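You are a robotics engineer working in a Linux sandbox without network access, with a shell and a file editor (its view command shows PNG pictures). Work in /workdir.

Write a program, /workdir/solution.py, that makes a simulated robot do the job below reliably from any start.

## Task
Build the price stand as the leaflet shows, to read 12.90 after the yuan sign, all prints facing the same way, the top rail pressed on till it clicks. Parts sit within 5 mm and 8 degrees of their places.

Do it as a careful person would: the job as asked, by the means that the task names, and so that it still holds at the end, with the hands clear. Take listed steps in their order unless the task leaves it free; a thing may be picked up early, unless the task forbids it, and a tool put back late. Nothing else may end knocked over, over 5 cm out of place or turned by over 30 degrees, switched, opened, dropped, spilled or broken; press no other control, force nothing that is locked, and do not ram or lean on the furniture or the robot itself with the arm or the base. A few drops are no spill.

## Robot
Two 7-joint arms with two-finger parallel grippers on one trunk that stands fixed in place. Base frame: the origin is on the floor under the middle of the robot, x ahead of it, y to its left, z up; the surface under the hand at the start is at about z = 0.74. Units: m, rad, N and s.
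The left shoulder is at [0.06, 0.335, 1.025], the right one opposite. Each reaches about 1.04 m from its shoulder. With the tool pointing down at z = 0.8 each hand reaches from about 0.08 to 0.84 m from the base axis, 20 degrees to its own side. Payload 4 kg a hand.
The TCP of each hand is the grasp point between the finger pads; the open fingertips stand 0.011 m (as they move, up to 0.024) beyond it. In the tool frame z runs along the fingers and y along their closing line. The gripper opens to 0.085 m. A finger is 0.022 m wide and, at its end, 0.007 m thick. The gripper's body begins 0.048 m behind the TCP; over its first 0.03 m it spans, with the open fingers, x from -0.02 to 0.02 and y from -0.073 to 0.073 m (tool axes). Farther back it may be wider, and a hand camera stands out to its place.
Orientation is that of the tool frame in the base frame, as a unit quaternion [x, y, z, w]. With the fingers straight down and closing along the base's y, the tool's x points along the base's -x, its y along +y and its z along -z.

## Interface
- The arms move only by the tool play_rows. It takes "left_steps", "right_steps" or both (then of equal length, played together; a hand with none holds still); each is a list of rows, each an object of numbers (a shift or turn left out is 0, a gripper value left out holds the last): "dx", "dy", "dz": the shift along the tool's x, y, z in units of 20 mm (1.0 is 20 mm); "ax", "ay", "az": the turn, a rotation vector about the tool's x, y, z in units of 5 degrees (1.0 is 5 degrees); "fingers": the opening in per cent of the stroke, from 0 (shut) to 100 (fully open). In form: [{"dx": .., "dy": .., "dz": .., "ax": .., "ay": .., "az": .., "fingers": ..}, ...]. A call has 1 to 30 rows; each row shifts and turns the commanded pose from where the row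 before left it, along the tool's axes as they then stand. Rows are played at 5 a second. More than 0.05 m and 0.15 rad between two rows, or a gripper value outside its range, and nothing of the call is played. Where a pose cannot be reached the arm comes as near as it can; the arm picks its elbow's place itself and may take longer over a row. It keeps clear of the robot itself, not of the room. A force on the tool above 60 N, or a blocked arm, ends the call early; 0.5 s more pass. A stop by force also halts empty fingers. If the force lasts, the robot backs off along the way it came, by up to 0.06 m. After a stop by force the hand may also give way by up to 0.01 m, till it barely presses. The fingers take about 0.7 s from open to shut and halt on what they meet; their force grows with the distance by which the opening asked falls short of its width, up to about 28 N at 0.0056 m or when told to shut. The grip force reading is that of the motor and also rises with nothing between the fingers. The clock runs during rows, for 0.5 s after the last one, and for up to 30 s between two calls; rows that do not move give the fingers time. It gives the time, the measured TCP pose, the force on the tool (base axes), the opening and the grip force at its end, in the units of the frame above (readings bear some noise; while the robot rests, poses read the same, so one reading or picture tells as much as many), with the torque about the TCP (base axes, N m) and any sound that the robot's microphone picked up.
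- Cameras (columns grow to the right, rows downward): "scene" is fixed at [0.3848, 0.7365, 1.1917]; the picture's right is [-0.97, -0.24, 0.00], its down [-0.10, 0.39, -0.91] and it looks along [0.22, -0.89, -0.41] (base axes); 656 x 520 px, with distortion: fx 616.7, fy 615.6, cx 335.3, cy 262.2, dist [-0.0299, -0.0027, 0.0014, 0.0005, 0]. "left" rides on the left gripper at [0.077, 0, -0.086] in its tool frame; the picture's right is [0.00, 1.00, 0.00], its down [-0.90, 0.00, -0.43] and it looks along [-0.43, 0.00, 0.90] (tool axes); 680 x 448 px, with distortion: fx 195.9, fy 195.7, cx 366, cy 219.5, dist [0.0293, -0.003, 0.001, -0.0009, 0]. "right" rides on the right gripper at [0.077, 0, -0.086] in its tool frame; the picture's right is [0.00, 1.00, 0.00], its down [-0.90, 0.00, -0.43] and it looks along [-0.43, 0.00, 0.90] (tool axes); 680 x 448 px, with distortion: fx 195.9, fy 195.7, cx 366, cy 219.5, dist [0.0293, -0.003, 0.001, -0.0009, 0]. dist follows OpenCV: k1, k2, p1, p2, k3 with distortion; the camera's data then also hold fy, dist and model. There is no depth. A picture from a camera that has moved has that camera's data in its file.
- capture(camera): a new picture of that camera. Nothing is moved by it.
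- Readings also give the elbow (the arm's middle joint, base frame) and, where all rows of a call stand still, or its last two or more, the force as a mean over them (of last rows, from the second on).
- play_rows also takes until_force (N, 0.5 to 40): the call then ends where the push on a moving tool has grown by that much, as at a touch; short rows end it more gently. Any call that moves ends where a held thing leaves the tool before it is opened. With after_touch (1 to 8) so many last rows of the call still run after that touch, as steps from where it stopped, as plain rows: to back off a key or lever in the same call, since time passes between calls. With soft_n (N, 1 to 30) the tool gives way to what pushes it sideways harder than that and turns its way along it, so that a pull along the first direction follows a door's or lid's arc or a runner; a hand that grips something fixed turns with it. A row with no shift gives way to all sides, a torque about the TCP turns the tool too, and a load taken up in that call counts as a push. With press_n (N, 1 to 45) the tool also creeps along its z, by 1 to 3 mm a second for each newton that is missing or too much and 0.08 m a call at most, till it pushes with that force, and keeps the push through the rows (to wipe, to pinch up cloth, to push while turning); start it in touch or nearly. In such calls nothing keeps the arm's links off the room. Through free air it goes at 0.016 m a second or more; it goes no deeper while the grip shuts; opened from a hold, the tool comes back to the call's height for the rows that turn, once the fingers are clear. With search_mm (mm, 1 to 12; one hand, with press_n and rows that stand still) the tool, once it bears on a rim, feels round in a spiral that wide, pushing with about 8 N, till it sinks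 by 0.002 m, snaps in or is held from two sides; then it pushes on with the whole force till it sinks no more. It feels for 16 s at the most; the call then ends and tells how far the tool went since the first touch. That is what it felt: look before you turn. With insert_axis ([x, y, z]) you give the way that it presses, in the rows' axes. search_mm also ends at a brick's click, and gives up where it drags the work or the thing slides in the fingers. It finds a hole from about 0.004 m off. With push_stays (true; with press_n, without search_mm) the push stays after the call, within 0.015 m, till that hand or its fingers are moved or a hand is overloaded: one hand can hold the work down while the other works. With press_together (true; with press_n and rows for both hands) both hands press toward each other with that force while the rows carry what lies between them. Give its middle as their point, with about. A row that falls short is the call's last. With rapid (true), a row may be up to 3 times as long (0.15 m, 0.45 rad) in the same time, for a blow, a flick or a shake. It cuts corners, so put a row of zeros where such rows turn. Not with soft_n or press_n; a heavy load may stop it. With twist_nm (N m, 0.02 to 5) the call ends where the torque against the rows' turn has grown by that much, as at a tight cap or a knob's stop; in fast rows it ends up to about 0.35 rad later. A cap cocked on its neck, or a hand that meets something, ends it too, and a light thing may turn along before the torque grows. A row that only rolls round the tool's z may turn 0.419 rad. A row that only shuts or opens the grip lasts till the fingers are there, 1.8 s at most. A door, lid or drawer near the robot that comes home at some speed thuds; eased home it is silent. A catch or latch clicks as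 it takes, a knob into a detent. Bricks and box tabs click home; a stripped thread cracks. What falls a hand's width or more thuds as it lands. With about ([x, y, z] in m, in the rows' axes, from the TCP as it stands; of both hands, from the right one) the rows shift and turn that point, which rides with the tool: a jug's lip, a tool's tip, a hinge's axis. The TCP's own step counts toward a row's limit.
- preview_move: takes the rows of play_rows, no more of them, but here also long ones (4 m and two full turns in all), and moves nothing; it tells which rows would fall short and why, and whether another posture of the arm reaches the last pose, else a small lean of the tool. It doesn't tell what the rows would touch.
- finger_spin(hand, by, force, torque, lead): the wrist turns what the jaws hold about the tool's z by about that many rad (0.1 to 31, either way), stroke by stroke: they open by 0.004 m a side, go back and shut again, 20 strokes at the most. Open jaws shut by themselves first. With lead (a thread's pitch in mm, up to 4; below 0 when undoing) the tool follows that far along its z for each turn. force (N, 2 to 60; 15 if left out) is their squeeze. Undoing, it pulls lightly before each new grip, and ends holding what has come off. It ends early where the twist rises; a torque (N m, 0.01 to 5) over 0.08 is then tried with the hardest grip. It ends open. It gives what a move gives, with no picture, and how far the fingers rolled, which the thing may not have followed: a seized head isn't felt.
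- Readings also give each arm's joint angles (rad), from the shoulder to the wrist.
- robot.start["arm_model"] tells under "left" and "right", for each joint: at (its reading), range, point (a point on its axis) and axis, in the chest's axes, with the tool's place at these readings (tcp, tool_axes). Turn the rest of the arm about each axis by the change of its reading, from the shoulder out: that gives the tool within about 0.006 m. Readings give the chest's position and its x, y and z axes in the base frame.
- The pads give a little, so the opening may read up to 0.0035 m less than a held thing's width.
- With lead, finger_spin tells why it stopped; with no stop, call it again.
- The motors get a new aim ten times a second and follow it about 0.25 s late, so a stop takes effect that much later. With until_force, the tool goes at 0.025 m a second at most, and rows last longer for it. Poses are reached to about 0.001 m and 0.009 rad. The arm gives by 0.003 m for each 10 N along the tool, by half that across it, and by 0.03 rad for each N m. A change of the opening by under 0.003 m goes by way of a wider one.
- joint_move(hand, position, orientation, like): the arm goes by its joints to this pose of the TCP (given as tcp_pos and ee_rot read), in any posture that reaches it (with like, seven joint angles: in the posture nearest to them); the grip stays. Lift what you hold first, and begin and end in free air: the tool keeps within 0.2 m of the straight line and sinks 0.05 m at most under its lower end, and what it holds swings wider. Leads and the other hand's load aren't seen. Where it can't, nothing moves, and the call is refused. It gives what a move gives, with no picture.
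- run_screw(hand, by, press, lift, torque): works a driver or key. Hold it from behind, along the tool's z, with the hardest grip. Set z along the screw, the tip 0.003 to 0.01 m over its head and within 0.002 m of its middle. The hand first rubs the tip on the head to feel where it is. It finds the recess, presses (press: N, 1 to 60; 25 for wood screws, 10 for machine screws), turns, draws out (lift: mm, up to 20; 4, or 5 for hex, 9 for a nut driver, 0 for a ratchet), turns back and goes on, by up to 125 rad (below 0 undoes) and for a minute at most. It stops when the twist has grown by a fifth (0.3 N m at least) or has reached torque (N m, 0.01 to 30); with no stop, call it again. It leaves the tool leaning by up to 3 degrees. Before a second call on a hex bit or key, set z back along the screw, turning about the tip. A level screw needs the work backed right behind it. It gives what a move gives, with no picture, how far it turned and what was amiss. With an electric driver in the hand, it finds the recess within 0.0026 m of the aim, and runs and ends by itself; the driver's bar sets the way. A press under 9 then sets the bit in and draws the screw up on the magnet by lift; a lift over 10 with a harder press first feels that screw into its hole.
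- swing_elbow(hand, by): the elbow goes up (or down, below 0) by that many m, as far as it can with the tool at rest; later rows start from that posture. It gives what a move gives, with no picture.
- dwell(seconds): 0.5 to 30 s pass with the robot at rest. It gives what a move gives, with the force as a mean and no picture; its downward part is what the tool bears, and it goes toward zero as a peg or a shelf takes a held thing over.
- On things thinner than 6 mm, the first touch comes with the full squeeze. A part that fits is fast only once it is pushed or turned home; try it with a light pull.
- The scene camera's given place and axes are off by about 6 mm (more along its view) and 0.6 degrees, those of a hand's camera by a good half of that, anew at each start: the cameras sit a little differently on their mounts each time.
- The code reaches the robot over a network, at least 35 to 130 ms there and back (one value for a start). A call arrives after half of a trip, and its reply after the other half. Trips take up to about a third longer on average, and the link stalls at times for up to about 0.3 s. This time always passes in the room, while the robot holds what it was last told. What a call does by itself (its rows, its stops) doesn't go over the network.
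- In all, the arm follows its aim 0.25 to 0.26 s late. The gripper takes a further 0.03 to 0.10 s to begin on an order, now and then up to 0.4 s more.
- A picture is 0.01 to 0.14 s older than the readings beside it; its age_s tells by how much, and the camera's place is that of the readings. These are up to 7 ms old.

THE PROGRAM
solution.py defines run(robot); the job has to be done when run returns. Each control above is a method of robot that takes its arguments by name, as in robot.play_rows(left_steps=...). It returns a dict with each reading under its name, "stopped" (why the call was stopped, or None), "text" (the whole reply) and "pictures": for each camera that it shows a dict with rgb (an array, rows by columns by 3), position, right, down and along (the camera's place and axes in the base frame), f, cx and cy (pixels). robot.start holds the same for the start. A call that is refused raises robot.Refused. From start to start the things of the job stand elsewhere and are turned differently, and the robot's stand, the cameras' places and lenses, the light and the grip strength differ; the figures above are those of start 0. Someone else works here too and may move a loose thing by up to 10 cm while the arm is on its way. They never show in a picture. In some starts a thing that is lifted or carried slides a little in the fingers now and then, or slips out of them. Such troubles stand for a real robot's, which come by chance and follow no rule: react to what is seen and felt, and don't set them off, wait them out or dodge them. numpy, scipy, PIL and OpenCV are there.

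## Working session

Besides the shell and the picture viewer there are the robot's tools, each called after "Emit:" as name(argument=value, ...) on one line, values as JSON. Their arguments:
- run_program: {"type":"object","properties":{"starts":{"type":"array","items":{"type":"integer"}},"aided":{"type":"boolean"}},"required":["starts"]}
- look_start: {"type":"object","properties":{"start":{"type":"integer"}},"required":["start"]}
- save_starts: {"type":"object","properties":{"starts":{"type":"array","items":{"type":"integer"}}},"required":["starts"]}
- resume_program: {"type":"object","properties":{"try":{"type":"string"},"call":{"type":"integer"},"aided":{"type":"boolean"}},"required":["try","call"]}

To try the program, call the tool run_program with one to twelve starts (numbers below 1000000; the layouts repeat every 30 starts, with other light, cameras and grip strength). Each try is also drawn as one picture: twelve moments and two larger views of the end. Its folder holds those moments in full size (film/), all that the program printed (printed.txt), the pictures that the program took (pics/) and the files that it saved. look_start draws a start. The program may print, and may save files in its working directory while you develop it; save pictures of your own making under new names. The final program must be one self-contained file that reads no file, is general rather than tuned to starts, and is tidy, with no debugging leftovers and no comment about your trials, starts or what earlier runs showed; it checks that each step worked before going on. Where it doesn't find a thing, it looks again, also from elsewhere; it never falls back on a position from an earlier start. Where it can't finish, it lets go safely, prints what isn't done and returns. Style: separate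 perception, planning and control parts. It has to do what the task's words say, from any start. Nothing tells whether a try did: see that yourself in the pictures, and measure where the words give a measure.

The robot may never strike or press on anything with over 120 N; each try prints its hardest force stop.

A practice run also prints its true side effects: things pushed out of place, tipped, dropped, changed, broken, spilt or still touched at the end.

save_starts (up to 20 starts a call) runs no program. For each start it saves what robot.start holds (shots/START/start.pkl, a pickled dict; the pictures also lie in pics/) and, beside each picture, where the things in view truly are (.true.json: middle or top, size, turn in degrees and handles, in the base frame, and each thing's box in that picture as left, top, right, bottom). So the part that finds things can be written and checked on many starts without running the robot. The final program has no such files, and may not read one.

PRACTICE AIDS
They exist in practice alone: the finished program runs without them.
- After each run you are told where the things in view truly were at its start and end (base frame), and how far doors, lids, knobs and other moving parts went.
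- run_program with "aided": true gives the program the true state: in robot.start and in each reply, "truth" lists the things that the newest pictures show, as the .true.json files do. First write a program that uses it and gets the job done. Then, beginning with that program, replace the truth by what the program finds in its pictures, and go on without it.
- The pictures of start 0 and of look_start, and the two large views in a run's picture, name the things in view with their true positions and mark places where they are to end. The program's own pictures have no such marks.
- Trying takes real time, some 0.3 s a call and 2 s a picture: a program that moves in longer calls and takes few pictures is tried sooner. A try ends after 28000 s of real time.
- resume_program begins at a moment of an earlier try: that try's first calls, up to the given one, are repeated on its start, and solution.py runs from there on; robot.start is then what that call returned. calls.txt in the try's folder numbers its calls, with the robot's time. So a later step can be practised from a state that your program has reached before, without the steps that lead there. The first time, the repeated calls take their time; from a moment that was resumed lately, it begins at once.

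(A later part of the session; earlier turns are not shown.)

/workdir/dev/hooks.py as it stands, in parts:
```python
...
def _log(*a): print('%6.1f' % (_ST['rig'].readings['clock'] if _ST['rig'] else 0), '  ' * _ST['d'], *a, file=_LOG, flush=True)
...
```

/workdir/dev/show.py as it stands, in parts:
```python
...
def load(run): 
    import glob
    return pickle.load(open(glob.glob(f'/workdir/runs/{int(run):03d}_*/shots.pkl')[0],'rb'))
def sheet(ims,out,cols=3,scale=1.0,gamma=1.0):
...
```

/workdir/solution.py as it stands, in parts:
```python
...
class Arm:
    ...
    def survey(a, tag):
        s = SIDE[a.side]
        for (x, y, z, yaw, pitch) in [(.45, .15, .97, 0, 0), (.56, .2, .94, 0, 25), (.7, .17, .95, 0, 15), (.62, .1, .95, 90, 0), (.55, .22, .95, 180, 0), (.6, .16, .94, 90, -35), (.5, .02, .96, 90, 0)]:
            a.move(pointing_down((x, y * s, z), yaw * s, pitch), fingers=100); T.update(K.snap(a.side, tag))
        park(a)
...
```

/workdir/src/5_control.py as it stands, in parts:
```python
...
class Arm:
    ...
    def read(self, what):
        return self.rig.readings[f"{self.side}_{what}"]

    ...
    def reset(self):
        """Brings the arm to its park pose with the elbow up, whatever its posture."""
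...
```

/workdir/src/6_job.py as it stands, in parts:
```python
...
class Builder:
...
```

```bash
cd /workdir && cat src/6_job.py dev/hooks.py dev/lib.py dev/t5.py dev/build.sh
```

```text
# ======================================================================================
# The job
# ======================================================================================


class Builder:
    def __init__(self, robot):
        self.scene = Scene()
        self.rig = Rig(robot, self.scene)
        self.arms = self.rig.arms
        self.oriented = set(KINDS)  # the parts of which it is known which way round they are
        self.clicked = False

    # ---- Looking ----

    def survey(self, second_round):
        """Views of the whole table by both hands, as far as they can get to their poses."""
        views = []
        for side, arm in self.arms.items():
            arm.other.make_room()
            for pose in survey_poses(side, second_round):
                with suppress(Setback):
                    if not arm.hand.load and arm.go(pose, STROKE):
                        views += self.rig.look(arm)
        return views

    def find_everything(self):
        views = []
        for second_round in (False, True):
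            views += self.survey(second_round)
            missing = take_stock(self.scene, views)
            for arm in self.arms.values():
                arm.update()
            if not missing:
                return
        raise Setback(f"not found: {', '.join(missing)}")

    def look_round(self, target, distance, count, but=()):
        """Views of a point from several sides."""
        floor = TABLE if len(self.scene.poses) == len(KINDS) else TABLE + 0.1
        arm = self.arms["left" if target[1] > building_site(self.scene)[1] else "right"]
        arm = arm.other if arm.hand.load else arm
        views = []
        for _ in range(count):
            merit = fresh_angle(views, target)
            poses = viewpoints(self.scene, arm.hand, target, distance, merit, but, floor)
            with suppress(Setback):
                arm.go_first(poses, lambda pose: (pose, STROKE))
                views += self.rig.look(arm)
        return views

    def find_again(self, name):
        """Looks for a part that fell or was moved: near its last place, then everywhere."""
        scene, kind, last = self.scene, KINDS[name], self.rig.last_seen[name]
        near = np.r_[carry(last, kind.body.middle)[:2], TABLE + 0.03]
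        area = (near[0] - 0.3, near[0] + 0.3, near[1] - 0.3, near[1] + 0.3)
        usual = [last] + [scene.seat(name)] * (name in SEATS and "foot" in scene.poses)
        usual += [scene.fixtures[f"holder of {name}"][1]] if name in HOLDERS else []
        views, tried = [], []
        for attempt in range(3):
            views += self.survey(attempt == 2) if attempt else self.look_round(near, 0.27, 3)
            found = search(kind, views, scene.bodies(), TABLE_AREA if attempt else area, 4, name != "foot")
            rated = [best_fit(scene, views, name, [guess], LOOSE) for guess in usual + found]
            for pose, share in sorted(rated, key=lambda pair: -pair[1])[:2]:
                middle = carry(pose, kind.body.middle)
                if share > 0.25 and all(norm(middle - other) > 0.01 for other in tried):
                    tried.append(middle)
                    if self.study(name, pose):
                        return
        raise Setback(f"the {name} isn't to be seen")

    def study(self, name, rough):
        """Looks closely at where a part seems to be. Says whether it is there."""
        scene, kind = self.scene, KINDS[name]
        middle = carry(rough, kind.body.middle)
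        scene.poses[name] = rough
        views = self.look_round(middle, 0.14 + 0.7 * kind.body.radius, 3, but=[name])
        del scene.poses[name]
        area = np.repeat(middle[:2], 2) + [-0.08, 0.08, -0.08, 0.08]
        guesses = [rough] + search(kind, views, scene.bodies(), area, 3, name != "foot")
        loose = resting_slack(name, EYE) if name == "foot" else LOOSE
        pose, _ = best_fit(scene, views, name, guesses, loose)
        pose, lead = right_way_round(scene, views, name, pose, loose, upright=name == "foot")
        if support(scene, views, name, pose) < 0.45:
            return False
        scene.poses[name] = self.rig.last_seen.get(name, pose)
        scene.move(name, pose)
        self.oriented.discard(name)
        if lead > 0.8:
            self.oriented.add(name)
        return True

    def confirm(self, views, name, loose):
        """Refits a part at rest; if it has moved, it counts as lost."""
        pose, share = best_fit(self.scene, views, name, [self.scene.poses[name]], loose)
        distance, angle = gap(pose, self.scene.poses[name])
        if share < SURE or distance > 5 * MM or angle > 6:
            self.rig.forget(name)
            raise Setback(f"the {name} isn't where it was")
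        self.scene.move(name, pose)

    def watch_stand(self, arm):
        """Puts a hand where its camera sees the stand while the other works on it."""
        target = carry(self.scene.poses["foot"], (0, 0, 0.12))
        merit = beside_stand(arm.side, target)
        poses = viewpoints(self.scene, arm.hand, target, 0.32, merit, but=KINDS)
        camera = carry(inv(arm.pose @ MOUNT), target)
        if not (0.28 < norm(camera) < 0.36 and abs(camera[1] / camera[2] + 0.25) + abs(camera[0]) < 0.05):
            arm.go_first(poses, lambda pose: (pose, STROKE))

    # ---- Handling ----

    def take_hold(self, name, extra=lambda side, tool: 0.0):
        """Grips a part at rest. Gives the arm that holds it."""
        scene = self.scene
        for grasp in itertools.islice(grasps(scene, name, extra), 6):
            arm = self.arms[grasp.side]
            start = scene.poses[name] @ grasp.twin @ grasp.grip.pose @ shift(z=-APPROACH)
            if name in SEATS and seat_options(scene, arm.side, name, grasp.grip):
                self.watch_stand(arm.other)
            if arm.go(start, grasp.opening) or (arm.other.make_room() and arm.go(start, grasp.opening)):
                break
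        else:
            self.rig.forget(name)
            raise Setback(f"there is no free grip on the {name}")
        self.confirm(self.rig.look(arm), name, resting_slack(name, scene.poses[name]) * 0.3)
        try:
            arm.close_on(name, grasp)
        except Setback:
            self.rig.forget(name)
            raise
        return arm

    def pick_up(self, name):
        arm = self.take_hold(name)
        arm.follow([shift(z=30 * MM) @ arm.pose], step=0.008)
        measure_load(self.scene, self.rig.look(arm), arm.hand)
        return arm

    def set_down(self, arm, zones):
        """Stands the held part on the open table."""
        name = arm.hand.load
        places = (place @ arm.hand.grip.pose for place in free_places(self.scene, name, zones))
        reachable = (tool for tool in places if np.isfinite(strain(arm.side, tool)))
        tool = arm.go_first(reachable, lambda tool: (shift(z=20 * MM) @ tool, None))
        arm.follow([shift(z=-4 * MM) @ tool], step=0.002, until_force=3)
        arm.let_go()

    def hand_over(self, giver):
        """Passes a part held by its edges to the other hand, which takes it by the top."""
        scene, name, taker = self.scene, giver.hand.load, giver.other
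        taker.make_room()
        if name not in self.oriented:
            self.show(giver)
        _, grasp = giver.go_first(meetings(scene, giver.hand), lambda meeting: (meeting[0], None))
        for back in (0.08, APPROACH):
            start = scene.poses[name] @ grasp.twin @ grasp.grip.pose @ shift(z=-back)
            if back == APPROACH:
                taker.follow([start], step=0.015)
            elif not taker.go(start, grasp.opening):
                raise Setback("the hands can't meet")
            measure_load(scene, self.rig.look(giver, taker), giver.hand)
        taker.close_on(name, grasp)
        giver.let_go(8 * MM)
        giver.back_off(30 * MM)
        giver.make_room()
        return taker

    def show(self, arm):
        """Shows the held part's hidden face to the other camera, to see which way up it is."""
        scene, name = self.scene, arm.hand.load
        arm.go_first(showings(scene, arm.hand))
        target, facing = carry(scene.poses[name], KINDS[name].body.middle), arm.pose[:3, 2]
        poses = viewpoints(scene, arm.other.hand, target, 0.19, lambda ways, _: 8 * ways @ facing, [name])
        arm.other.go_first(poses, lambda pose: (pose, STROKE))
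        views = self.rig.look(arm, arm.other)
        measure_load(scene, views, arm.hand)
        pose, lead = right_way_round(scene, views, name, scene.poses[name], slack(1, 1, 1, 1, 1, 1))
        arm.hand.grip = replace(arm.hand.grip, pose=inv(pose) @ arm.pose)
        arm.update()
        self.oriented.add(name)
        arm.other.make_room()

    def insert(self, arm):
        """Brings the held part over its seat, lines it up by both cameras, and pushes it in."""
        scene, name = self.scene, arm.hand.load
        kind, (taker, _) = KINDS[name], SEATS[name]
        self.watch_stand(arm.other)
        twins = [inv(scene.seat(name)) @ s for _, s in seat_options(scene, arm.side, name, arm.hand.grip)]

        def over(twin, height):
            return scene.seat(name) @ shift(z=kind.depth + height) @ twin @ arm.hand.grip.pose

        twin = arm.go_first(twins, lambda twin: (over(twin, HOVER + 5 * MM), None))
        for _ in range(4):
            views = self.rig.look(arm, arm.other)
            self.confirm(views, "foot", slack(2, 2, 0.5, 0.05, 0.05, 1))
            if taker != "foot":
                self.confirm(views, taker, slack(0.5, 0.5, 0.5, 0.5, 0.3, 1))
            measure_load(scene, views, arm.hand)
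            goal = over(twin, 3 * MM)
            error = inv(goal @ inv(arm.hand.grip.pose)) @ scene.poses[name]
            if norm(error[:2, 3]) < 0.8 * MM and abs(error[2, 3]) < 2 * MM and gap(EYE, error)[1] < 1:
                break
            arm.settle(goal)
        snaps = self.rig.snaps
        arm.follow([over(twin, -5 * MM)], step=0.002, until_force=4)
        if arm.pose[2, 3] > over(twin, -3 * MM)[2, 3]:
            arm.press(kind.push, 5, search_mm=4)
        arm.press(kind.push, int(8 + 300 * kind.depth), soft_n=2)
        self.clicked |= name == "top rail" and self.rig.snaps > snaps
        measure_load(scene, self.rig.look(arm, arm.other), arm.hand)
        if seat_error(scene, name, scene.poses[name])[0] > max(4 * MM, kind.depth - 8 * MM):
            arm.follow([shift(z=10 * MM) @ arm.pose], step=0.005)
            raise Setback(f"the {name} didn't go in")
        arm.let_go()
        self.confirm(self.rig.look(arm, arm.other), name, slack(1, 1, 3, 1, 1, 1))

    def tamp(self, name, force):
        """Presses a part that stands in its seat home with the shut fingertips."""
        top = carry(self.scene.poses[name], KINDS[name].body.high * Z) + finger_reach(0) * Z
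        yaw = heading(self.scene.poses[name][:3, 0])
        tools = [(side, pointing_down(top, yaw + angle)) for side in SIDE for angle in (0, 180)]
        side, tool = min(tools, key=lambda pair: strain(*pair))
        arm, snaps = self.arms[side], self.rig.snaps
        self.watch_stand(arm.other)
        arm.go_first([shift(z=0.02) @ tool], lambda pose: (pose, 0.0))
        arm.settle(shift(z=4 * MM) @ tool)
        arm.follow([shift(z=-3 * MM) @ tool], step=0.002, until_force=3)
        arm.press(force, 15)
        self.clicked |= name == "top rail" and self.rig.snaps > snaps
        self.scene.poses[name] = shift(z=arm.pose[2, 3] - tool[2, 3]) @ self.scene.poses[name]
        arm.back_off(APPROACH)
        self.confirm(self.rig.look(arm, arm.other), name, slack(1, 1, 3, 1, 1, 1))

    # ---- Steps ----

    def holder_of(self, name):
        return next((arm for arm in self.arms.values() if arm.hand.load == name), None)

    def place_foot(self):
        """Draws the foot to where both hands can build on it. Says whether it is there."""
        scene = self.scene
        foot = scene.poses["foot"]
        way = np.r_[building_site(scene) - carry(foot, (0, 12 * MM, 0))[:2], 0]
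        way *= norm(way) > 0.03
        zones = [stand_zone(shift(*way) @ foot)]
        zones += [(FOOT.body, shift(*way * share) @ foot) for share in np.linspace(0, 1, 5)] * int(way.any())
        if self.holder_of("top rail") or room([(RAIL.body, scene.poses["top rail"])], zones) < 5 * MM:
            self.set_down(self.holder_of("top rail") or self.pick_up("top rail"), zones)
        elif way.any():
            arm = self.take_hold("foot", lambda _, tool: -2 * abs(tool[:3, 1] @ unit(way)))
            centred = np.array([np.clip(way[0], -abs(way[1]), abs(way[1])), way[1], 0])
            start = arm.pose
            arm.follow([shift(*centred) @ start, shift(*way) @ start], step=0.005, until_force=28)
            arm.let_go(20 * MM)
            self.rig.last_seen["foot"] = scene.poses["foot"]
            if not self.study("foot", scene.poses["foot"]):
                raise Setback("the foot isn't where it was drawn to")
        else:
            return True
        return False

    def fit_part(self, name, attempt):
        """Takes a part one stage nearer to its seat. Says whether it is seated."""
        scene, arm = self.scene, self.holder_of(name)
        if arm is None:
            distance, angle = seat_error(scene, name, scene.poses[name])
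            if distance < 2.5 * MM and angle < 4 and (name != "top rail" or self.clicked):
                return True
            if distance < max(KINDS[name].depth - 5 * MM, 5 * MM) and angle < 6:
                self.tamp(name, min(KINDS[name].push + 5 * attempt, 35))
                return False
            arm = self.pick_up(name)
        if not seat_options(scene, arm.side, name, arm.hand.grip):
            arm = self.hand_over(arm)
        self.insert(arm)
        return False

    def do_step(self, name):
        """Works on one of the leaflet's steps until it is done."""
        reason = "too many tries"
        for attempt in range(12):
            try:
                for lost in [n for n in self.rig.last_seen if n not in self.scene.poses]:
                    self.find_again(lost)
                if self.place_foot() if name == "foot" else self.fit_part(name, attempt):
                    self.scene.seated.append(name)
                    return
            except Setback as setback:
                reason = setback
                self.recover(str(setback))
        raise Setback(f"{name}: {reason}")

    def recover(self, reason):
        self.rig.call("dwell", seconds=1)
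        for arm in self.arms.values():
            arm.aim = arm.reading
            if f"{arm.side} arm" in reason and not arm.hand.load:
                arm.reset()

    def build(self):
        for arm in self.arms.values():
            arm.reset()
        self.find_everything()
        for name in ("foot", *SEATS):
            self.do_step(name)

    def stand_down(self):
        """Puts down what is still held and takes the hands away."""
        for arm in self.arms.values():
            with suppress(Setback):
                if arm.hand.load:
                    self.set_down(arm, [])
            with suppress(Setback):
                arm.make_room()


def run(robot):
    builder = Builder(robot)
    try:
        builder.build()
        print("The price stand is built.")
    except Setback as setback:
        left = [name for name in ("foot", *SEATS) if name not in builder.scene.seated]
        print(f"Stopped ({setback}). Not done: {', '.join(left) or 'the last check'}.")
    finally:
        builder.stand_down()


# ---------------- development logging (not in the final file) ----------------
import pickle, time, traceback, copy
np.set_printoptions(suppress=True, linewidth=200, precision=4)
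_LOG = open('log.txt', 'w'); _SHOTS = []; _ST = {'d': 0, 'rig': None, 'truth': {}}
_TRUE = {'price stand foot':'foot','square pole':'pole','figure cassette':'cassette','yuan sign tile':'tile yuan','figure one tile':'tile 1','figure two tile':'tile 2','figure nine tile':'tile 9','figure nought tile':'tile 0','sale star':'star','name plate':'name plate','top rail':'top rail','figure five tile':'tile 5','figure seven tile':'tile 7'}
def _log(*a): print('%6.1f' % (_ST['rig'].readings['clock'] if _ST['rig'] else 0), '  ' * _ST['d'], *a, file=_LOG, flush=True)
def _p(p): return '(%.1f %.1f %.1f|%.1f %.1f %.1f)' % tuple(np.r_[p[:3, 3] * 1000, Rotation.from_matrix(p[:3, :3]).as_euler('xyz', degrees=True)])
def _s(a):
    if isinstance(a, np.ndarray): return _p(a) if a.shape == (4, 4) else str(a.round(3)) if a.size < 7 else 'arr'
    if isinstance(a, Arm): return a.side
    if isinstance(a, Grasp): return 'grasp(%s w%.0f o%.0f %s)' % (a.side, a.grip.width * 1000, a.opening * 1000, _p(a.grip.pose))
    if isinstance(a, (float, np.floating)): return '%.3f' % a
    if isinstance(a, (str, int, bool, np.bool_)): return str(a)
    if isinstance(a, tuple): return ' '.join(map(_s, a))
    return ''
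def _terr(n):
    t = _ST['truth'].get(n); sc = _ST['rig'].scene
    if t is None or n not in sc.poses: return ''
    return 'ERR %s %.1f' % (((carry(sc.poses[n], KINDS[n].body.middle) - t['centre']) * 1000).round(1), wrap(heading(sc.poses[n][:3, 0]) - t['yaw']))
def _wrap(cls, name):
    f = getattr(cls, name)
    def g(self, *a, **k):
        _log(name, getattr(self, 'side', ''), *map(_s, a)); _ST['d'] += 1
        try: return f(self, *a, **k)
        except Setback as e:
            if not hasattr(e, 'told'): e.told = 1; _log('SETBACK', e)
            raise
        finally: _ST['d'] -= 1
    setattr(cls, name, g)
for _n in 'find_again study take_hold set_down hand_over show insert tamp do_step survey stand_down'.split(): _wrap(Builder, _n)
for _n in 'close_on let_go reset'.split(): _wrap(Arm, _n)
_call = Rig.call
def _c(self, control, **k):
    _ST['rig'] = self
    try: return _call(self, control, **k)
    finally:
        r = self.readings; extra = [l[:130] for l in r['text'].split('\n') if l and not l.startswith(('hardest', 'stops so', 'left_', 'right_', 'chest', 'clock')) and 'changed by as much' not in l]
        side = k.get('hand') or ('left' if 'left_steps' in k else 'right'); o = {a: b for a, b in k.items() if a in ('press_n', 'until_force', 'search_mm')}
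        if extra or o or control == 'swing_elbow': _log('.', control[:5], side, o, (self.arms[side].pose[:3, 3] * 1000).round(1), r[side + '_gripper_width'], r[side + '_wrist_force'], r[side + '_elbow'] if control == 'swing_elbow' else '', extra)
Rig.call = _c
_look = Rig.look
def _l(self, *arms):
    cap = self.robot.capture; got = []
    class R:
        def __getattr__(s, n): return getattr(rob, n)
        def capture(s, **k):
            r = cap(**k); got.append(r); return r
    rob = self.robot; self.robot = R()
    try: V = _look(self, *arms)
    finally: self.robot = rob
    _ST['truth'] = {}
    for v, r in zip(V, got):
        T = {_TRUE.get(t['name']): t for t in r.get('truth') or []}; _ST['truth'].update(T)
        pic = dict(r['pictures'][v.side]); v.index = len(_SHOTS)
        _SHOTS.append(dict(side=v.side, picture=pic, hands={s: (self.arms[s].hand.opening, p) for s, (b, p) in v.readings.items()}, truth=T, poses=dict(self.scene.poses), errors=dict(self.scene.errors), seated=list(self.scene.seated), clock=self.readings['clock'], grips={s: (h.load, h.grip and (h.grip.pose, h.grip.width), h.pose) for s, h in self.scene.hands.items()}))
    return V
Rig.look = _l
_go = Arm.go
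def _g(self, goal, opening=None):
    try: ok = _go(self, goal, opening)
    except Setback: _log('go FAILED', self.side, _p(goal), 'at', _p(self.pose), self.read('joint angles')); raise
    _log('go' if ok else 'NO WAY', self.side, (coordinates(goal) * [1000, 1000, 1000, 57.3, 57.3, 57.3]).round(), *(['j67', np.degrees(self.read('joint angles')[5:]).round(), 'plan', np.round(posture(self.side, goal), 2), 'elbow y', self.read('elbow')[1]] if ok else []))
    return ok
Arm.go = _g
_bf = best_fit; _last = []
def best_fit(scene, views, name, guesses, loose):
    r = _bf(scene, views, name, guesses, loose); _last[:] = [r]; return r
_cf = Builder.confirm
def _f(self, views, name, loose):
    old = self.scene.poses[name]
    try: _cf(self, views, name, loose)
    finally: _log('confirm', name, [v.index for v in views], 'sup %.2f' % _last[0][1], 'moved', _p(inv(old) @ _last[0][0]), _terr(name))
Builder.confirm = _f
_ml = measure_load
def measure_load(scene, views, hand):
    old = hand.grip.pose; r = _ml(scene, views, hand)
    _log('load', hand.load, [v.index for v in views], 'sup %.2f' % r, 'slid', _p(old @ inv(hand.grip.pose)), _terr(hand.load), 'off seat', _p(inv(scene.seat(hand.load)) @ scene.poses[hand.load]) if len(views) > 1 else '')
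    return r
_rw = right_way_round
def right_way_round(scene, views, name, pose, loose, upright=False):
    r = _rw(scene, views, name, pose, loose, upright); _log('way round', name, [v.index for v in views][-4:], _p(r[0]), 'lead %.1f' % r[1], 'sup %.2f' % support(scene, views, name, r[0])); return r
_ts = take_stock
def take_stock(scene, views):
    r = _ts(scene, views); _ST['truth'] = {n: t for s in _SHOTS for n, t in s['truth'].items()}
    _log('stock', r, *[_p(e) for e in scene.errors.values()])
    for n, p in scene.poses.items(): _log('   ', n, _p(p), '%.2f' % support(scene, views, n, p), _terr(n))
    return r
_fp = Builder.fit_part
def _q(self, name, attempt):
    r = _fp(self, name, attempt)
    if r: _log('SEATED', name, _s(seat_error(self.scene, name, self.scene.poses[name])), _terr(name))
    return r
Builder.fit_part = _q
_run = run
def run(robot):
    try: _run(robot)
    except Exception: _log(traceback.format_exc()); print(traceback.format_exc()[-400:])
    finally: pickle.dump(_SHOTS, open('shots.pkl', 'wb'))
import glob,sys,pickle,time
sys.path.insert(0,'/workdir/dev')
for _f in sorted(glob.glob('/workdir/src/[1-9]_*.py')): exec(compile(open(_f).read(),_f,'exec'))
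from show import sheet
np.set_printoptions(suppress=True,linewidth=200,precision=4)
TRUE={'price stand foot':'foot','square pole':'pole','figure cassette':'cassette','yuan sign tile':'tile yuan','figure one tile':'tile 1','figure two tile':'tile 2','figure nine tile':'tile 9','figure nought tile':'tile 0','sale star':'star','name plate':'name plate','top rail':'top rail','figure five tile':'tile 5','figure seven tile':'tile 7'}
def tpose(t): return shift(t['centre'][0],t['centre'][1],t['foot_top_z'][0])@turn('z',t['yaw'])
def camT(s):
    U,_,V=np.linalg.svd(np.c_[s['right'],s['down'],s['along']]); return frame(U@V,s['position'])
def mkview(s,scene,given=False):
    r=s['read']; hands={h:(hand_body(r[h+'_gripper_width']),frame(Rotation.from_quat(r[h+'_ee_rot']).as_matrix(),r[h+'_tcp_pos'])) for h in SIDE}
    if given: hands[s['cam']]=(hands[s['cam']][0],camT(s)@inv(MOUNT))
    v=View(s['cam'],s,hands,scene); v.raw=s['rgb']; return v
def draw(v,poses,sc=2,edges=True,rows=448):
    im=cv2.resize(v.raw[:rows],None,fx=sc,fy=sc,interpolation=cv2.INTER_CUBIC)
    for n,p in poses.items():
        n=n.split('#')[0]
        P,N,o,w=match_edges(v,KINDS[n],p,v.scene.bodies(but=[n]),2)
        for q,e in zip(((v.project(P)[0]+.5)*sc-.5).round().astype(int),o): cv2.circle(im,tuple(map(int,q)),0 if sc<2 else 1,(0,255,0) if abs(e)<.8 else (255,0,255),-1)
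    return im
def show6(p): return np.r_[p[:3,3]*1000,Rotation.from_matrix(p[:3,:3]).as_euler('xyz',degrees=True)].round(1)
def calibrated(run):
    import os
    S=pickle.load(open(f'/workdir/runs/015_start{run}/shots.pkl','rb'))
    T={TRUE[t['name']]:tpose(t) for s in S[:14] for t in s['truth'] if t['name'] in TRUE}
    scene=Scene(); V=[mkview(s,scene,True) for s in S if s['cam']!='scene']; scene.poses=dict(T); scene.fixtures=[(b,T[n],'grey') for n,b in HOLDERS.items()]
    f=f'/workdir/dev/cal{run}.pkl'
    if not os.path.exists(f):
        scene.poses|=fit(scene,V[:7 if run=='120' else 14],{n:(p,STANDING*(.02 if n not in ('foot','top rail') else 1)) for n,p in T.items() if n not in('pole','name plate','star')},(10,8,6,4,3,2,2),True)
        pickle.dump((scene.errors,scene.poses),open(f,'wb'))
    scene.errors,scene.poses=pickle.load(open(f,'rb'))
    return S,scene,V
def ortho(v,M,plane,lim,res=.2,off=0.,bodies=()):
    a=np.arange(lim[0],lim[1],res);b=np.arange(lim[3],lim[2],-res);A,B=np.meshgrid(a,b);O=A*0+off
    P=np.stack({'xy':(A,B,O),'xz':(A,O,B),'yz':(O,A,B)}[plane],-1)/1000
    im=cv2.remap(v.raw,v.project(carry(M,P))[0].astype(np.float32),None,cv2.INTER_CUBIC)
    k={'xy':2,'xz':1,'yz':0}[plane]; e=carry(inv(M),v.pose[:3,3])*1000
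    for body in bodies:
        q=body.points*1000; q=e+(q-e)*((off-e[k])/(q[:,k]-e[k]))[:,None]; q=np.delete(q,k,1)
        for x,y in q: cv2.circle(im,(int((x-lim[0])/res),int((lim[3]-y)/res)),1,(0,255,255),-1)
    return im
exec(open('/workdir/dev/lib.py').read())
for run in sys.argv[1:]:
  S=pickle.load(open(f'/workdir/runs/015_start{run}/shots.pkl','rb'))[:14]
  T={TRUE[t['name']]:tpose(t) for s in S for t in s['truth'] if t['name'] in TRUE}
  scene=Scene(); V=[mkview(S[i],scene,True) for i in (1,2,3,4,5,8,9,10,11,12)]; t=time.time()
  r=take_stock(scene,V); print(run,r,round(time.time()-t,1))
  for n,p in scene.poses.items(): print('   %-10s'%n,show6(inv(T[n])@p),round(support(scene,V,n,p),2))
  pickle.dump((scene.poses,scene.errors),open(f'/tmp/stock{run}.pkl','wb'))
#!/bin/sh
# dev/build.sh [final] [extra files]
cd /workdir
if [ "$1" = final ]; then cat src/[1-6]_*.py > solution.py; else cat src/[1-6]_*.py dev/hooks.py "$@" > solution.py; fi
python3 -m py_compile solution.py && rm -rf __pycache__
```

```bash
cd /workdir && cat dev/show.py dev/e8.py dev/truths.py && python3 dev/truths.py && ls shots/0 shots/0/pics start0/pics
```

```text
import pickle,sys,numpy as np,cv2
def load(run): 
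    import glob
    return pickle.load(open(glob.glob(f'/workdir/runs/{int(run):03d}_*/shots.pkl')[0],'rb'))
def sheet(ims,out,cols=3,scale=1.0,gamma=1.0):
    ims=[cv2.resize(i,None,fx=scale,fy=scale,interpolation=cv2.INTER_CUBIC if scale>1 else cv2.INTER_AREA) for i in ims]
    h=max(i.shape[0] for i in ims);w=max(i.shape[1] for i in ims)
    rows=(len(ims)+cols-1)//cols
    W=np.zeros((h*rows,w*min(cols,len(ims)),3),np.uint8)
    for k,i in enumerate(ims):
        i=(255*(i/255.)**gamma).astype(np.uint8)
        W[k//cols*h:k//cols*h+i.shape[0],k%cols*w:k%cols*w+i.shape[1]]=i
    cv2.imwrite(out,W[...,::-1])
if __name__=='__main__':
    S=load(sys.argv[1]); idx=eval(sys.argv[2]); kw=eval('dict(%s)'%(sys.argv[3] if len(sys.argv)>3 else ''))
    crop=kw.pop('crop',None)
    ims=[]
    for i in idx:
        im=S[i]['rgb'].copy()
        if crop: im=im[crop[1]:crop[3],crop[0]:crop[2]].copy()
        cv2.putText(im,str(i),(3,12),0,0.4,(255,255,0),1); ims.append(im)
    sheet(ims,'/workdir/v/a.png',**kw)
def job(K, L, R):
    T = {t['name']: t for t in K.state['truth']}
    rng = np.random.default_rng(int(K.state['left_tcp_pos'][0] * 1e4))
    def P(t): return level([t['centre'][0], t['centre'][1], t['centre'][2] - t['size'][2] / 2], t['yaw'])
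    def up(a, z): p = a.aim.copy(); p[2, 3] = z; return p
    def at(p, z): p = p.copy(); p[2, 3] = z; return p
    def hold(z, y=0, yaw=180): return pointing_down((0, y * MM, z * MM), yaw)
    def park(a): a.move(up(a, max(.98, a.aim[2, 3])), pointing_down((.38, .33 * SIDE[a.side], 1.0), 45 * SIDE[a.side]))
    def survey(a, tag):
        s = SIDE[a.side]
        for (x, y, z, yaw, pitch) in [(.45, .15, .97, 0, 0), (.56, .2, .94, 0, 25), (.7, .17, .95, 0, 15), (.62, .1, .95, 90, 0), (.55, .22, .95, 180, 0), (.6, .16, .94, 90, -35), (.5, .02, .96, 90, 0)]:
            a.move(pointing_down((x, y * s, z), yaw * s, pitch), fingers=100); T.update(K.snap(a.side, tag))
        park(a)
    park(R); survey(L, 'survey'); survey(R, 'survey')
    def drop(a, name, g, op, spot):
        try:
            for _ in range(3):
                G = P(T[name]) @ g
                if np.linalg.norm(G[:3, 3] + [0, 0, .35] - [.06, .335 * SIDE[a.side], 1.025]) > .733: return
                a.move(up(a, .93), shift(-.03, 0, .09) @ G, shift(z=.03) @ G, fingers=op); t = K.snap(a.side, 'pre ' + name).get(name, T[name])
                m = gap(P(t), P(T[name]))[0]; T[name] = t
                if m < .003: break
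            a.move(G, step=.01); a.play([dict(fingers=0)]); a.move(shift(z=.035) @ G, shift(-.03, 0, .1) @ G)
            a.move(pointing_down((*spot, G[2, 3] + rng.uniform(.1, .18)), SIDE[a.side] * rng.uniform(10, 170)))
            a.play([dict(fingers=40)])
        except Lost: pass
        a.aim = a.pose; c = np.array(spot)
        for yaw in (20, 140):
            y = yaw * SIDE[a.side]; a.move(pointing_down((*(c + .06 * np.array([np.cos(np.radians(y)), np.sin(np.radians(y))])), .91), y), fingers=100); TT = K.snap(a.side, 'fallen ' + name)
        log(name, TT.get(name))
    y0 = T['square pole']['centre'][1] - .17
    drop(L, 'name plate', hold(44), 30, (.42, y0 + .3)); drop(L, 'square pole', hold(83), 45, (.45, y0 + .16))
    drop(L, 'top rail', hold(26, 0, 0 if T['top rail']['yaw'] > 0 else 180), 50, (.33, y0 + .2)); drop(L, 'figure cassette', hold(77, 5), 30, (.62, y0 + .26)); park(L)
    for n, sp in [('yuan sign tile', (.45, -.3)), ('figure nine tile', (.45, -.14)), ('figure nought tile', (.59, -.17)), ('figure two tile', (.4, -.22)), ('figure one tile', (.58, 0))]: drop(R, n, hold(71, 0, 0), 30, (sp[0], sp[1] + y0))
    drop(R, 'sale star', hold(78, 0, 0), 30, (.36, y0 - .1))
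import json,glob
def truth(k):
    T={}
    for f in glob.glob(f'/workdir/shots/{k}/pics/*.true.json'):
        for t in json.load(open(f))['things']: T[t['name']]=t
    return T
if __name__=='__main__':
    for k in range(30):
        T=truth(k); f=T['price stand foot']; r=T['top rail']; p=T['square pole']['centre']
        print(k,'pole',p[:2],'foot',f['centre'][:2],f['yaw'],'rail',r['centre'],r['yaw'])
0 pole [0.555, 0.07] foot [0.728, -0.066] -85.0 rail [0.66, 0.201, 0.758] 69.0
1 pole [0.555, 0.17] foot [0.625, 0.008] -11.0 rail [0.633, 0.303, 0.758] -73.0
2 pole [0.605, 0.17] foot [0.494, -0.031] 86.0 rail [0.581, 0.099, 0.752] -175.0
3 pole [0.555, 0.12] foot [0.68, -0.033] -108.0 rail [0.443, -0.051, 0.752] 90.0
4 pole [0.555, 0.17] foot [0.623, 0.017] -86.0 rail [0.446, 0.035, 0.752] -104.0
5 pole [0.555, 0.12] foot [0.576, -0.038] 97.0 rail [0.637, 0.209, 0.758] -94.0
6 pole [0.605, 0.12] foot [0.499, -0.036] 75.0 rail [0.507, 0.303, 0.752] -83.0
7 pole [0.605, 0.17] foot [0.621, -0.014] 155.0 rail [0.664, 0.29, 0.758] -86.0
8 pole [0.605, 0.17] foot [0.525, 0.021] -74.0 rail [0.503, 0.34, 0.752] 82.0
9 pole [0.555, 0.17] foot [0.421, 0.019] 144.0 rail [0.649, 0.084, 0.756] 91.0
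10 pole [0.555, 0.17] foot [0.543, -0.027] -176.0 rail [0.729, 0.038, 0.752] -54.0
11 pole [0.605, 0.12] foot [0.625, -0.051] 75.0 rail [0.697, 0.263, 0.758] 70.0
12 pole [0.555, 0.07] foot [0.43, -0.141] 123.0 rail [0.868, 0.252, 0.752] -79.0
13 pole [0.555, 0.17] foot [0.524, 0.03] -102.0 rail [0.652, 0.041, 0.755] -76.0
14 pole [0.605, 0.12] foot [0.549, -0.03] -138.0 rail [0.717, -0.032, 0.752] -71.0
15 pole [0.605, 0.12] foot [0.581, -0.031] -23.0 rail [0.711, 0.273, 0.758] -108.0
16 pole [0.555, 0.17] foot [0.588, 0.022] -4.0 rail [0.645, 0.26, 0.758] -90.0
17 pole [0.605, 0.17] foot [0.667, 0.002] -43.0 rail [0.708, 0.279, 0.758] -108.0
18 pole [0.555, 0.17] foot [0.523, 0.008] 163.0 rail [0.684, 0.3, 0.758] -93.0
19 pole [0.555, 0.12] foot [0.561, -0.034] -113.0 rail [0.663, 0.24, 0.758] 105.0
20 pole [0.555, 0.17] foot [0.497, 0.021] 146.0 rail [0.379, 0.284, 0.752] -59.0
21 pole [0.555, 0.12] foot [0.689, -0.03] -105.0 rail [0.643, 0.256, 0.758] -91.0
22 pole [0.555, 0.17] foot [0.467, 0.006] -18.0 rail [0.627, 0.119, 0.757] 96.0
23 pole [0.605, 0.17] foot [0.56, 0.006] 18.0 rail [0.443, 0.231, 0.752] -62.0
24 pole [0.555, 0.17] foot [0.582, -0.004] -175.0 rail [0.648, 0.257, 0.758] -95.0
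25 pole [0.555, 0.17] foot [0.502, -0.008] 147.0 rail [0.634, 0.286, 0.758] 77.0
26 pole [0.555, 0.17] foot [0.684, 0.003] 155.0 rail [0.442, 0.187, 0.752] 80.0
27 pole [0.605, 0.12] foot [0.669, -0.012] 0.0 rail [0.735, 0.243, 0.758] 95.0
28 pole [0.555, 0.17] foot [0.568, 0.017] 27.0 rail [0.38, 0.233, 0.752] -107.0
29 pole [0.555, 0.17] foot [0.692, 0.011] -33.0 rail [0.397, 0.108, 0.752] -120.0
shots/0:
pics
start.pkl

shots/0/pics:
000_left.json
000_left.png
000_left.true.json
000_right.json
000_right.png
000_right.true.json
000_scene.json
000_scene.png
000_scene.true.json

start0/pics:
000_left.json
000_left.png
000_right.json
000_right.png
000_scene.json
000_scene.png
```

View /workdir/start0/pics/000_scene.png

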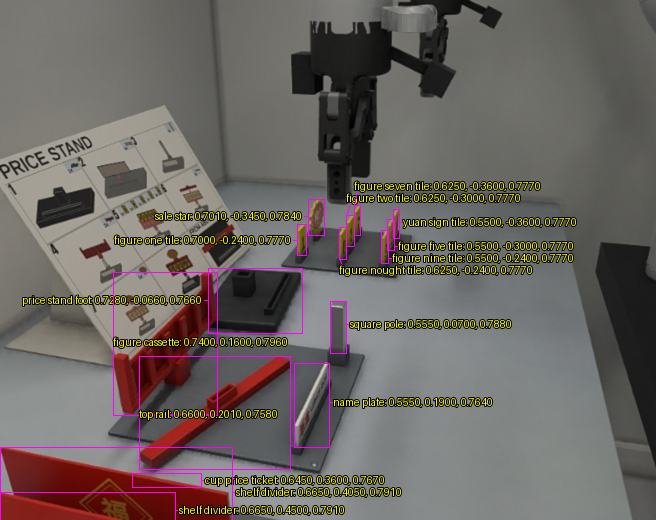

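```bash
cd /workdir && cat > /tmp/a.py <<'E'
exec(open('/workdir/dev/lib.py').read())
S=pickle.load(open(f'/workdir/runs/015_start131/shots.pkl','rb'))[:14]
sheet([S[i]['rgb'] for i in (1,2,3,4,5,8,9,10,11)],'/workdir/v/a.png',cols=3)
E
python3 /tmp/a.py
```

```text
(no output)
```

View /workdir/v/a.png

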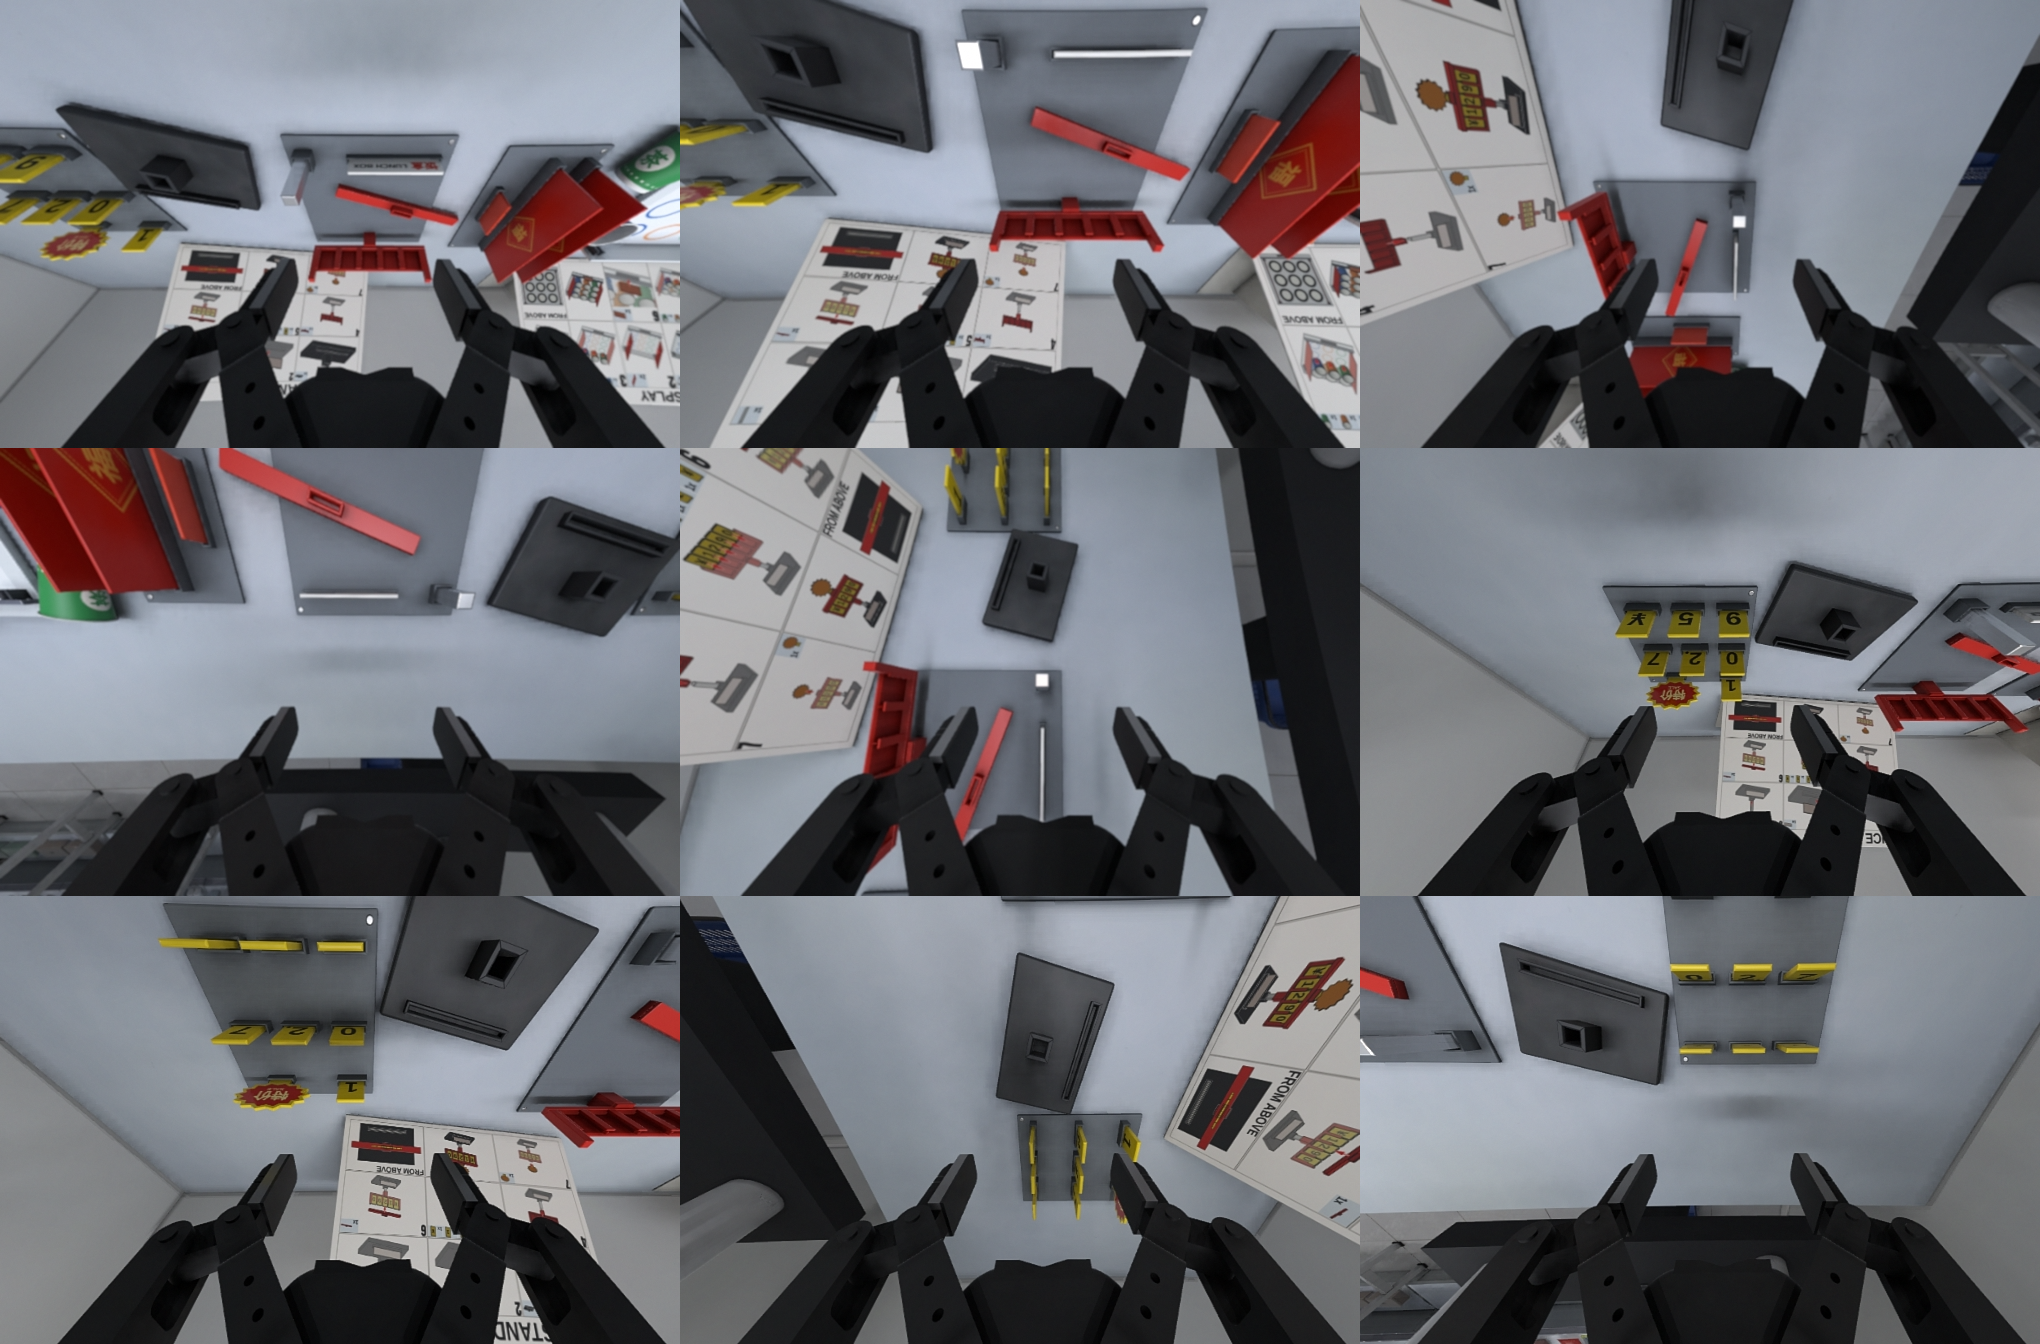

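```bash
cd /workdir && cat > dev/x_survey.py <<'E'


def _b(self):
    for arm in self.arms.values(): arm.reset()
    self.survey(False); _log('round 2'); self.survey(True)
Builder.build = _b
E
dev/build.sh dev/x_survey.py && wc -l solution.py
```

```text
1984 solution.py
```

Emit:
run_program(starts=[210,223], aided=true)

```text
start 210: the program ran to its end; ended at 72 s after 48 calls; force stops 0; side effects: none; picture: runs/016_start210/film.png
truly, at the start (base frame, m): price stand foot middle [0.728, -0.066, 0.766], turned -85.0 degrees; square pole middle [0.555, 0.07, 0.788], turned -90.0 degrees; figure cassette middle [0.74, 0.16, 0.796], turned -90.0 degrees; yuan sign tile middle [0.55, -0.36, 0.777], turned -90.0 degrees; figure one tile middle [0.7, -0.24, 0.777], turned -90.0 degrees; figure two tile middle [0.625, -0.3, 0.777], turned -90.0 degrees; figure nine tile middle [0.55, -0.24, 0.777], turned -90.0 degrees; figure nought tile middle [0.625, -0.24, 0.777], turned -90.0 degrees; sale star middle [0.701, -0.345, 0.784], turned -90.0 degrees; name plate middle [0.555, 0.19, 0.764], turned -90.0 degrees; top rail middle [0.66, 0.201, 0.758], turned 69.0 degrees; figure five tile middle [0.55, -0.3, 0.777], turned -90.0 degrees; figure seven tile middle [0.625, -0.36, 0.777], turned -90.0 degrees; cup price ticket middle [0.645, 0.36, 0.767], turned -180.0 degrees; shelf divider middle [0.665, 0.405, 0.791], turned 0.0 degrees; shelf divider middle [0.665, 0.45, 0.791], turned 0.0 degrees
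truly, at the end (base frame, m): price stand foot middle [0.728, -0.066, 0.766], turned -85.0 degrees; square pole middle [0.555, 0.07, 0.788], turned -90.0 degrees; figure cassette middle [0.74, 0.16, 0.796], turned -90.0 degrees; yuan sign tile middle [0.55, -0.36, 0.777], turned -90.0 degrees; figure one tile middle [0.7, -0.24, 0.777], turned -90.0 degrees; figure two tile middle [0.625, -0.3, 0.777], turned -90.0 degrees; figure nine tile middle [0.55, -0.24, 0.777], turned -90.0 degrees; figure nought tile middle [0.625, -0.24, 0.777], turned -90.0 degrees; sale star middle [0.701, -0.345, 0.784], turned -90.0 degrees; name plate middle [0.555, 0.19, 0.764], turned -90.0 degrees; top rail middle [0.66, 0.201, 0.758], turned 69.0 degrees; figure five tile middle [0.55, -0.3, 0.777], turned -90.0 degrees; figure seven tile middle [0.625, -0.36, 0.777], turned -90.0 degrees; green paper cup middle [0.555, 0.527, 0.765], turned -105.0 degrees; cup price ticket middle [0.645, 0.36, 0.767], turned -180.0 degrees; shelf divider middle [0.665, 0.405, 0.791], turned 0.0 degrees
The price stand is built.

start 223: the program ran to its end; ended at 74 s after 48 calls; force stops 0; side effects: none; picture: runs/016_start223/film.png
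truly, at the start (base frame, m): price stand foot middle [0.524, 0.03, 0.766], turned -102.0 degrees; square pole middle [0.555, 0.17, 0.788], turned -90.0 degrees; figure cassette middle [0.74, 0.26, 0.796], turned -90.0 degrees; yuan sign tile middle [0.55, -0.26, 0.777], turned -90.0 degrees; figure one tile middle [0.7, -0.14, 0.777], turned -90.0 degrees; figure two tile middle [0.625, -0.2, 0.777], turned -90.0 degrees; figure nine tile middle [0.55, -0.14, 0.777], turned -90.0 degrees; figure nought tile middle [0.625, -0.14, 0.777], turned -90.0 degrees; sale star middle [0.701, -0.245, 0.784], turned -90.0 degrees; name plate middle [0.555, 0.29, 0.764], turned -90.0 degrees; top rail middle [0.652, 0.041, 0.755], turned -76.0 degrees; figure five tile middle [0.55, -0.2, 0.777], turned -90.0 degrees; figure seven tile middle [0.625, -0.26, 0.777], turned -90.0 degrees; cup price ticket middle [0.645, 0.46, 0.767], turned -180.0 degrees; shelf divider middle [0.665, 0.505, 0.791], turned 0.0 degrees
truly, at the end (base frame, m): price stand foot middle [0.524, 0.03, 0.766], turned -102.0 degrees; square pole middle [0.555, 0.17, 0.788], turned -90.0 degrees; figure cassette middle [0.74, 0.26, 0.796], turned -90.0 degrees; yuan sign tile middle [0.55, -0.26, 0.777], turned -90.0 degrees; figure one tile middle [0.7, -0.14, 0.777], turned -90.0 degrees; figure two tile middle [0.625, -0.2, 0.777], turned -90.0 degrees; figure nine tile middle [0.55, -0.14, 0.777], turned -90.0 degrees; figure nought tile middle [0.625, -0.14, 0.777], turned -90.0 degrees; sale star middle [0.701, -0.245, 0.784], turned -90.0 degrees; name plate middle [0.555, 0.29, 0.764], turned -90.0 degrees; top rail middle [0.652, 0.041, 0.755], turned -76.0 degrees; figure five tile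 middle [0.55, -0.2, 0.777], turned -90.0 degrees; figure seven tile middle [0.625, -0.26, 0.777], turned -90.0 degrees; cup price ticket middle [0.645, 0.46, 0.767], turned -180.0 degrees; shelf divider middle [0.665, 0.505, 0.791], turned 0.0 degrees; green paper cup middle [0.555, 0.627, 0.765], turned -105.0 degrees
The price stand is built.
```

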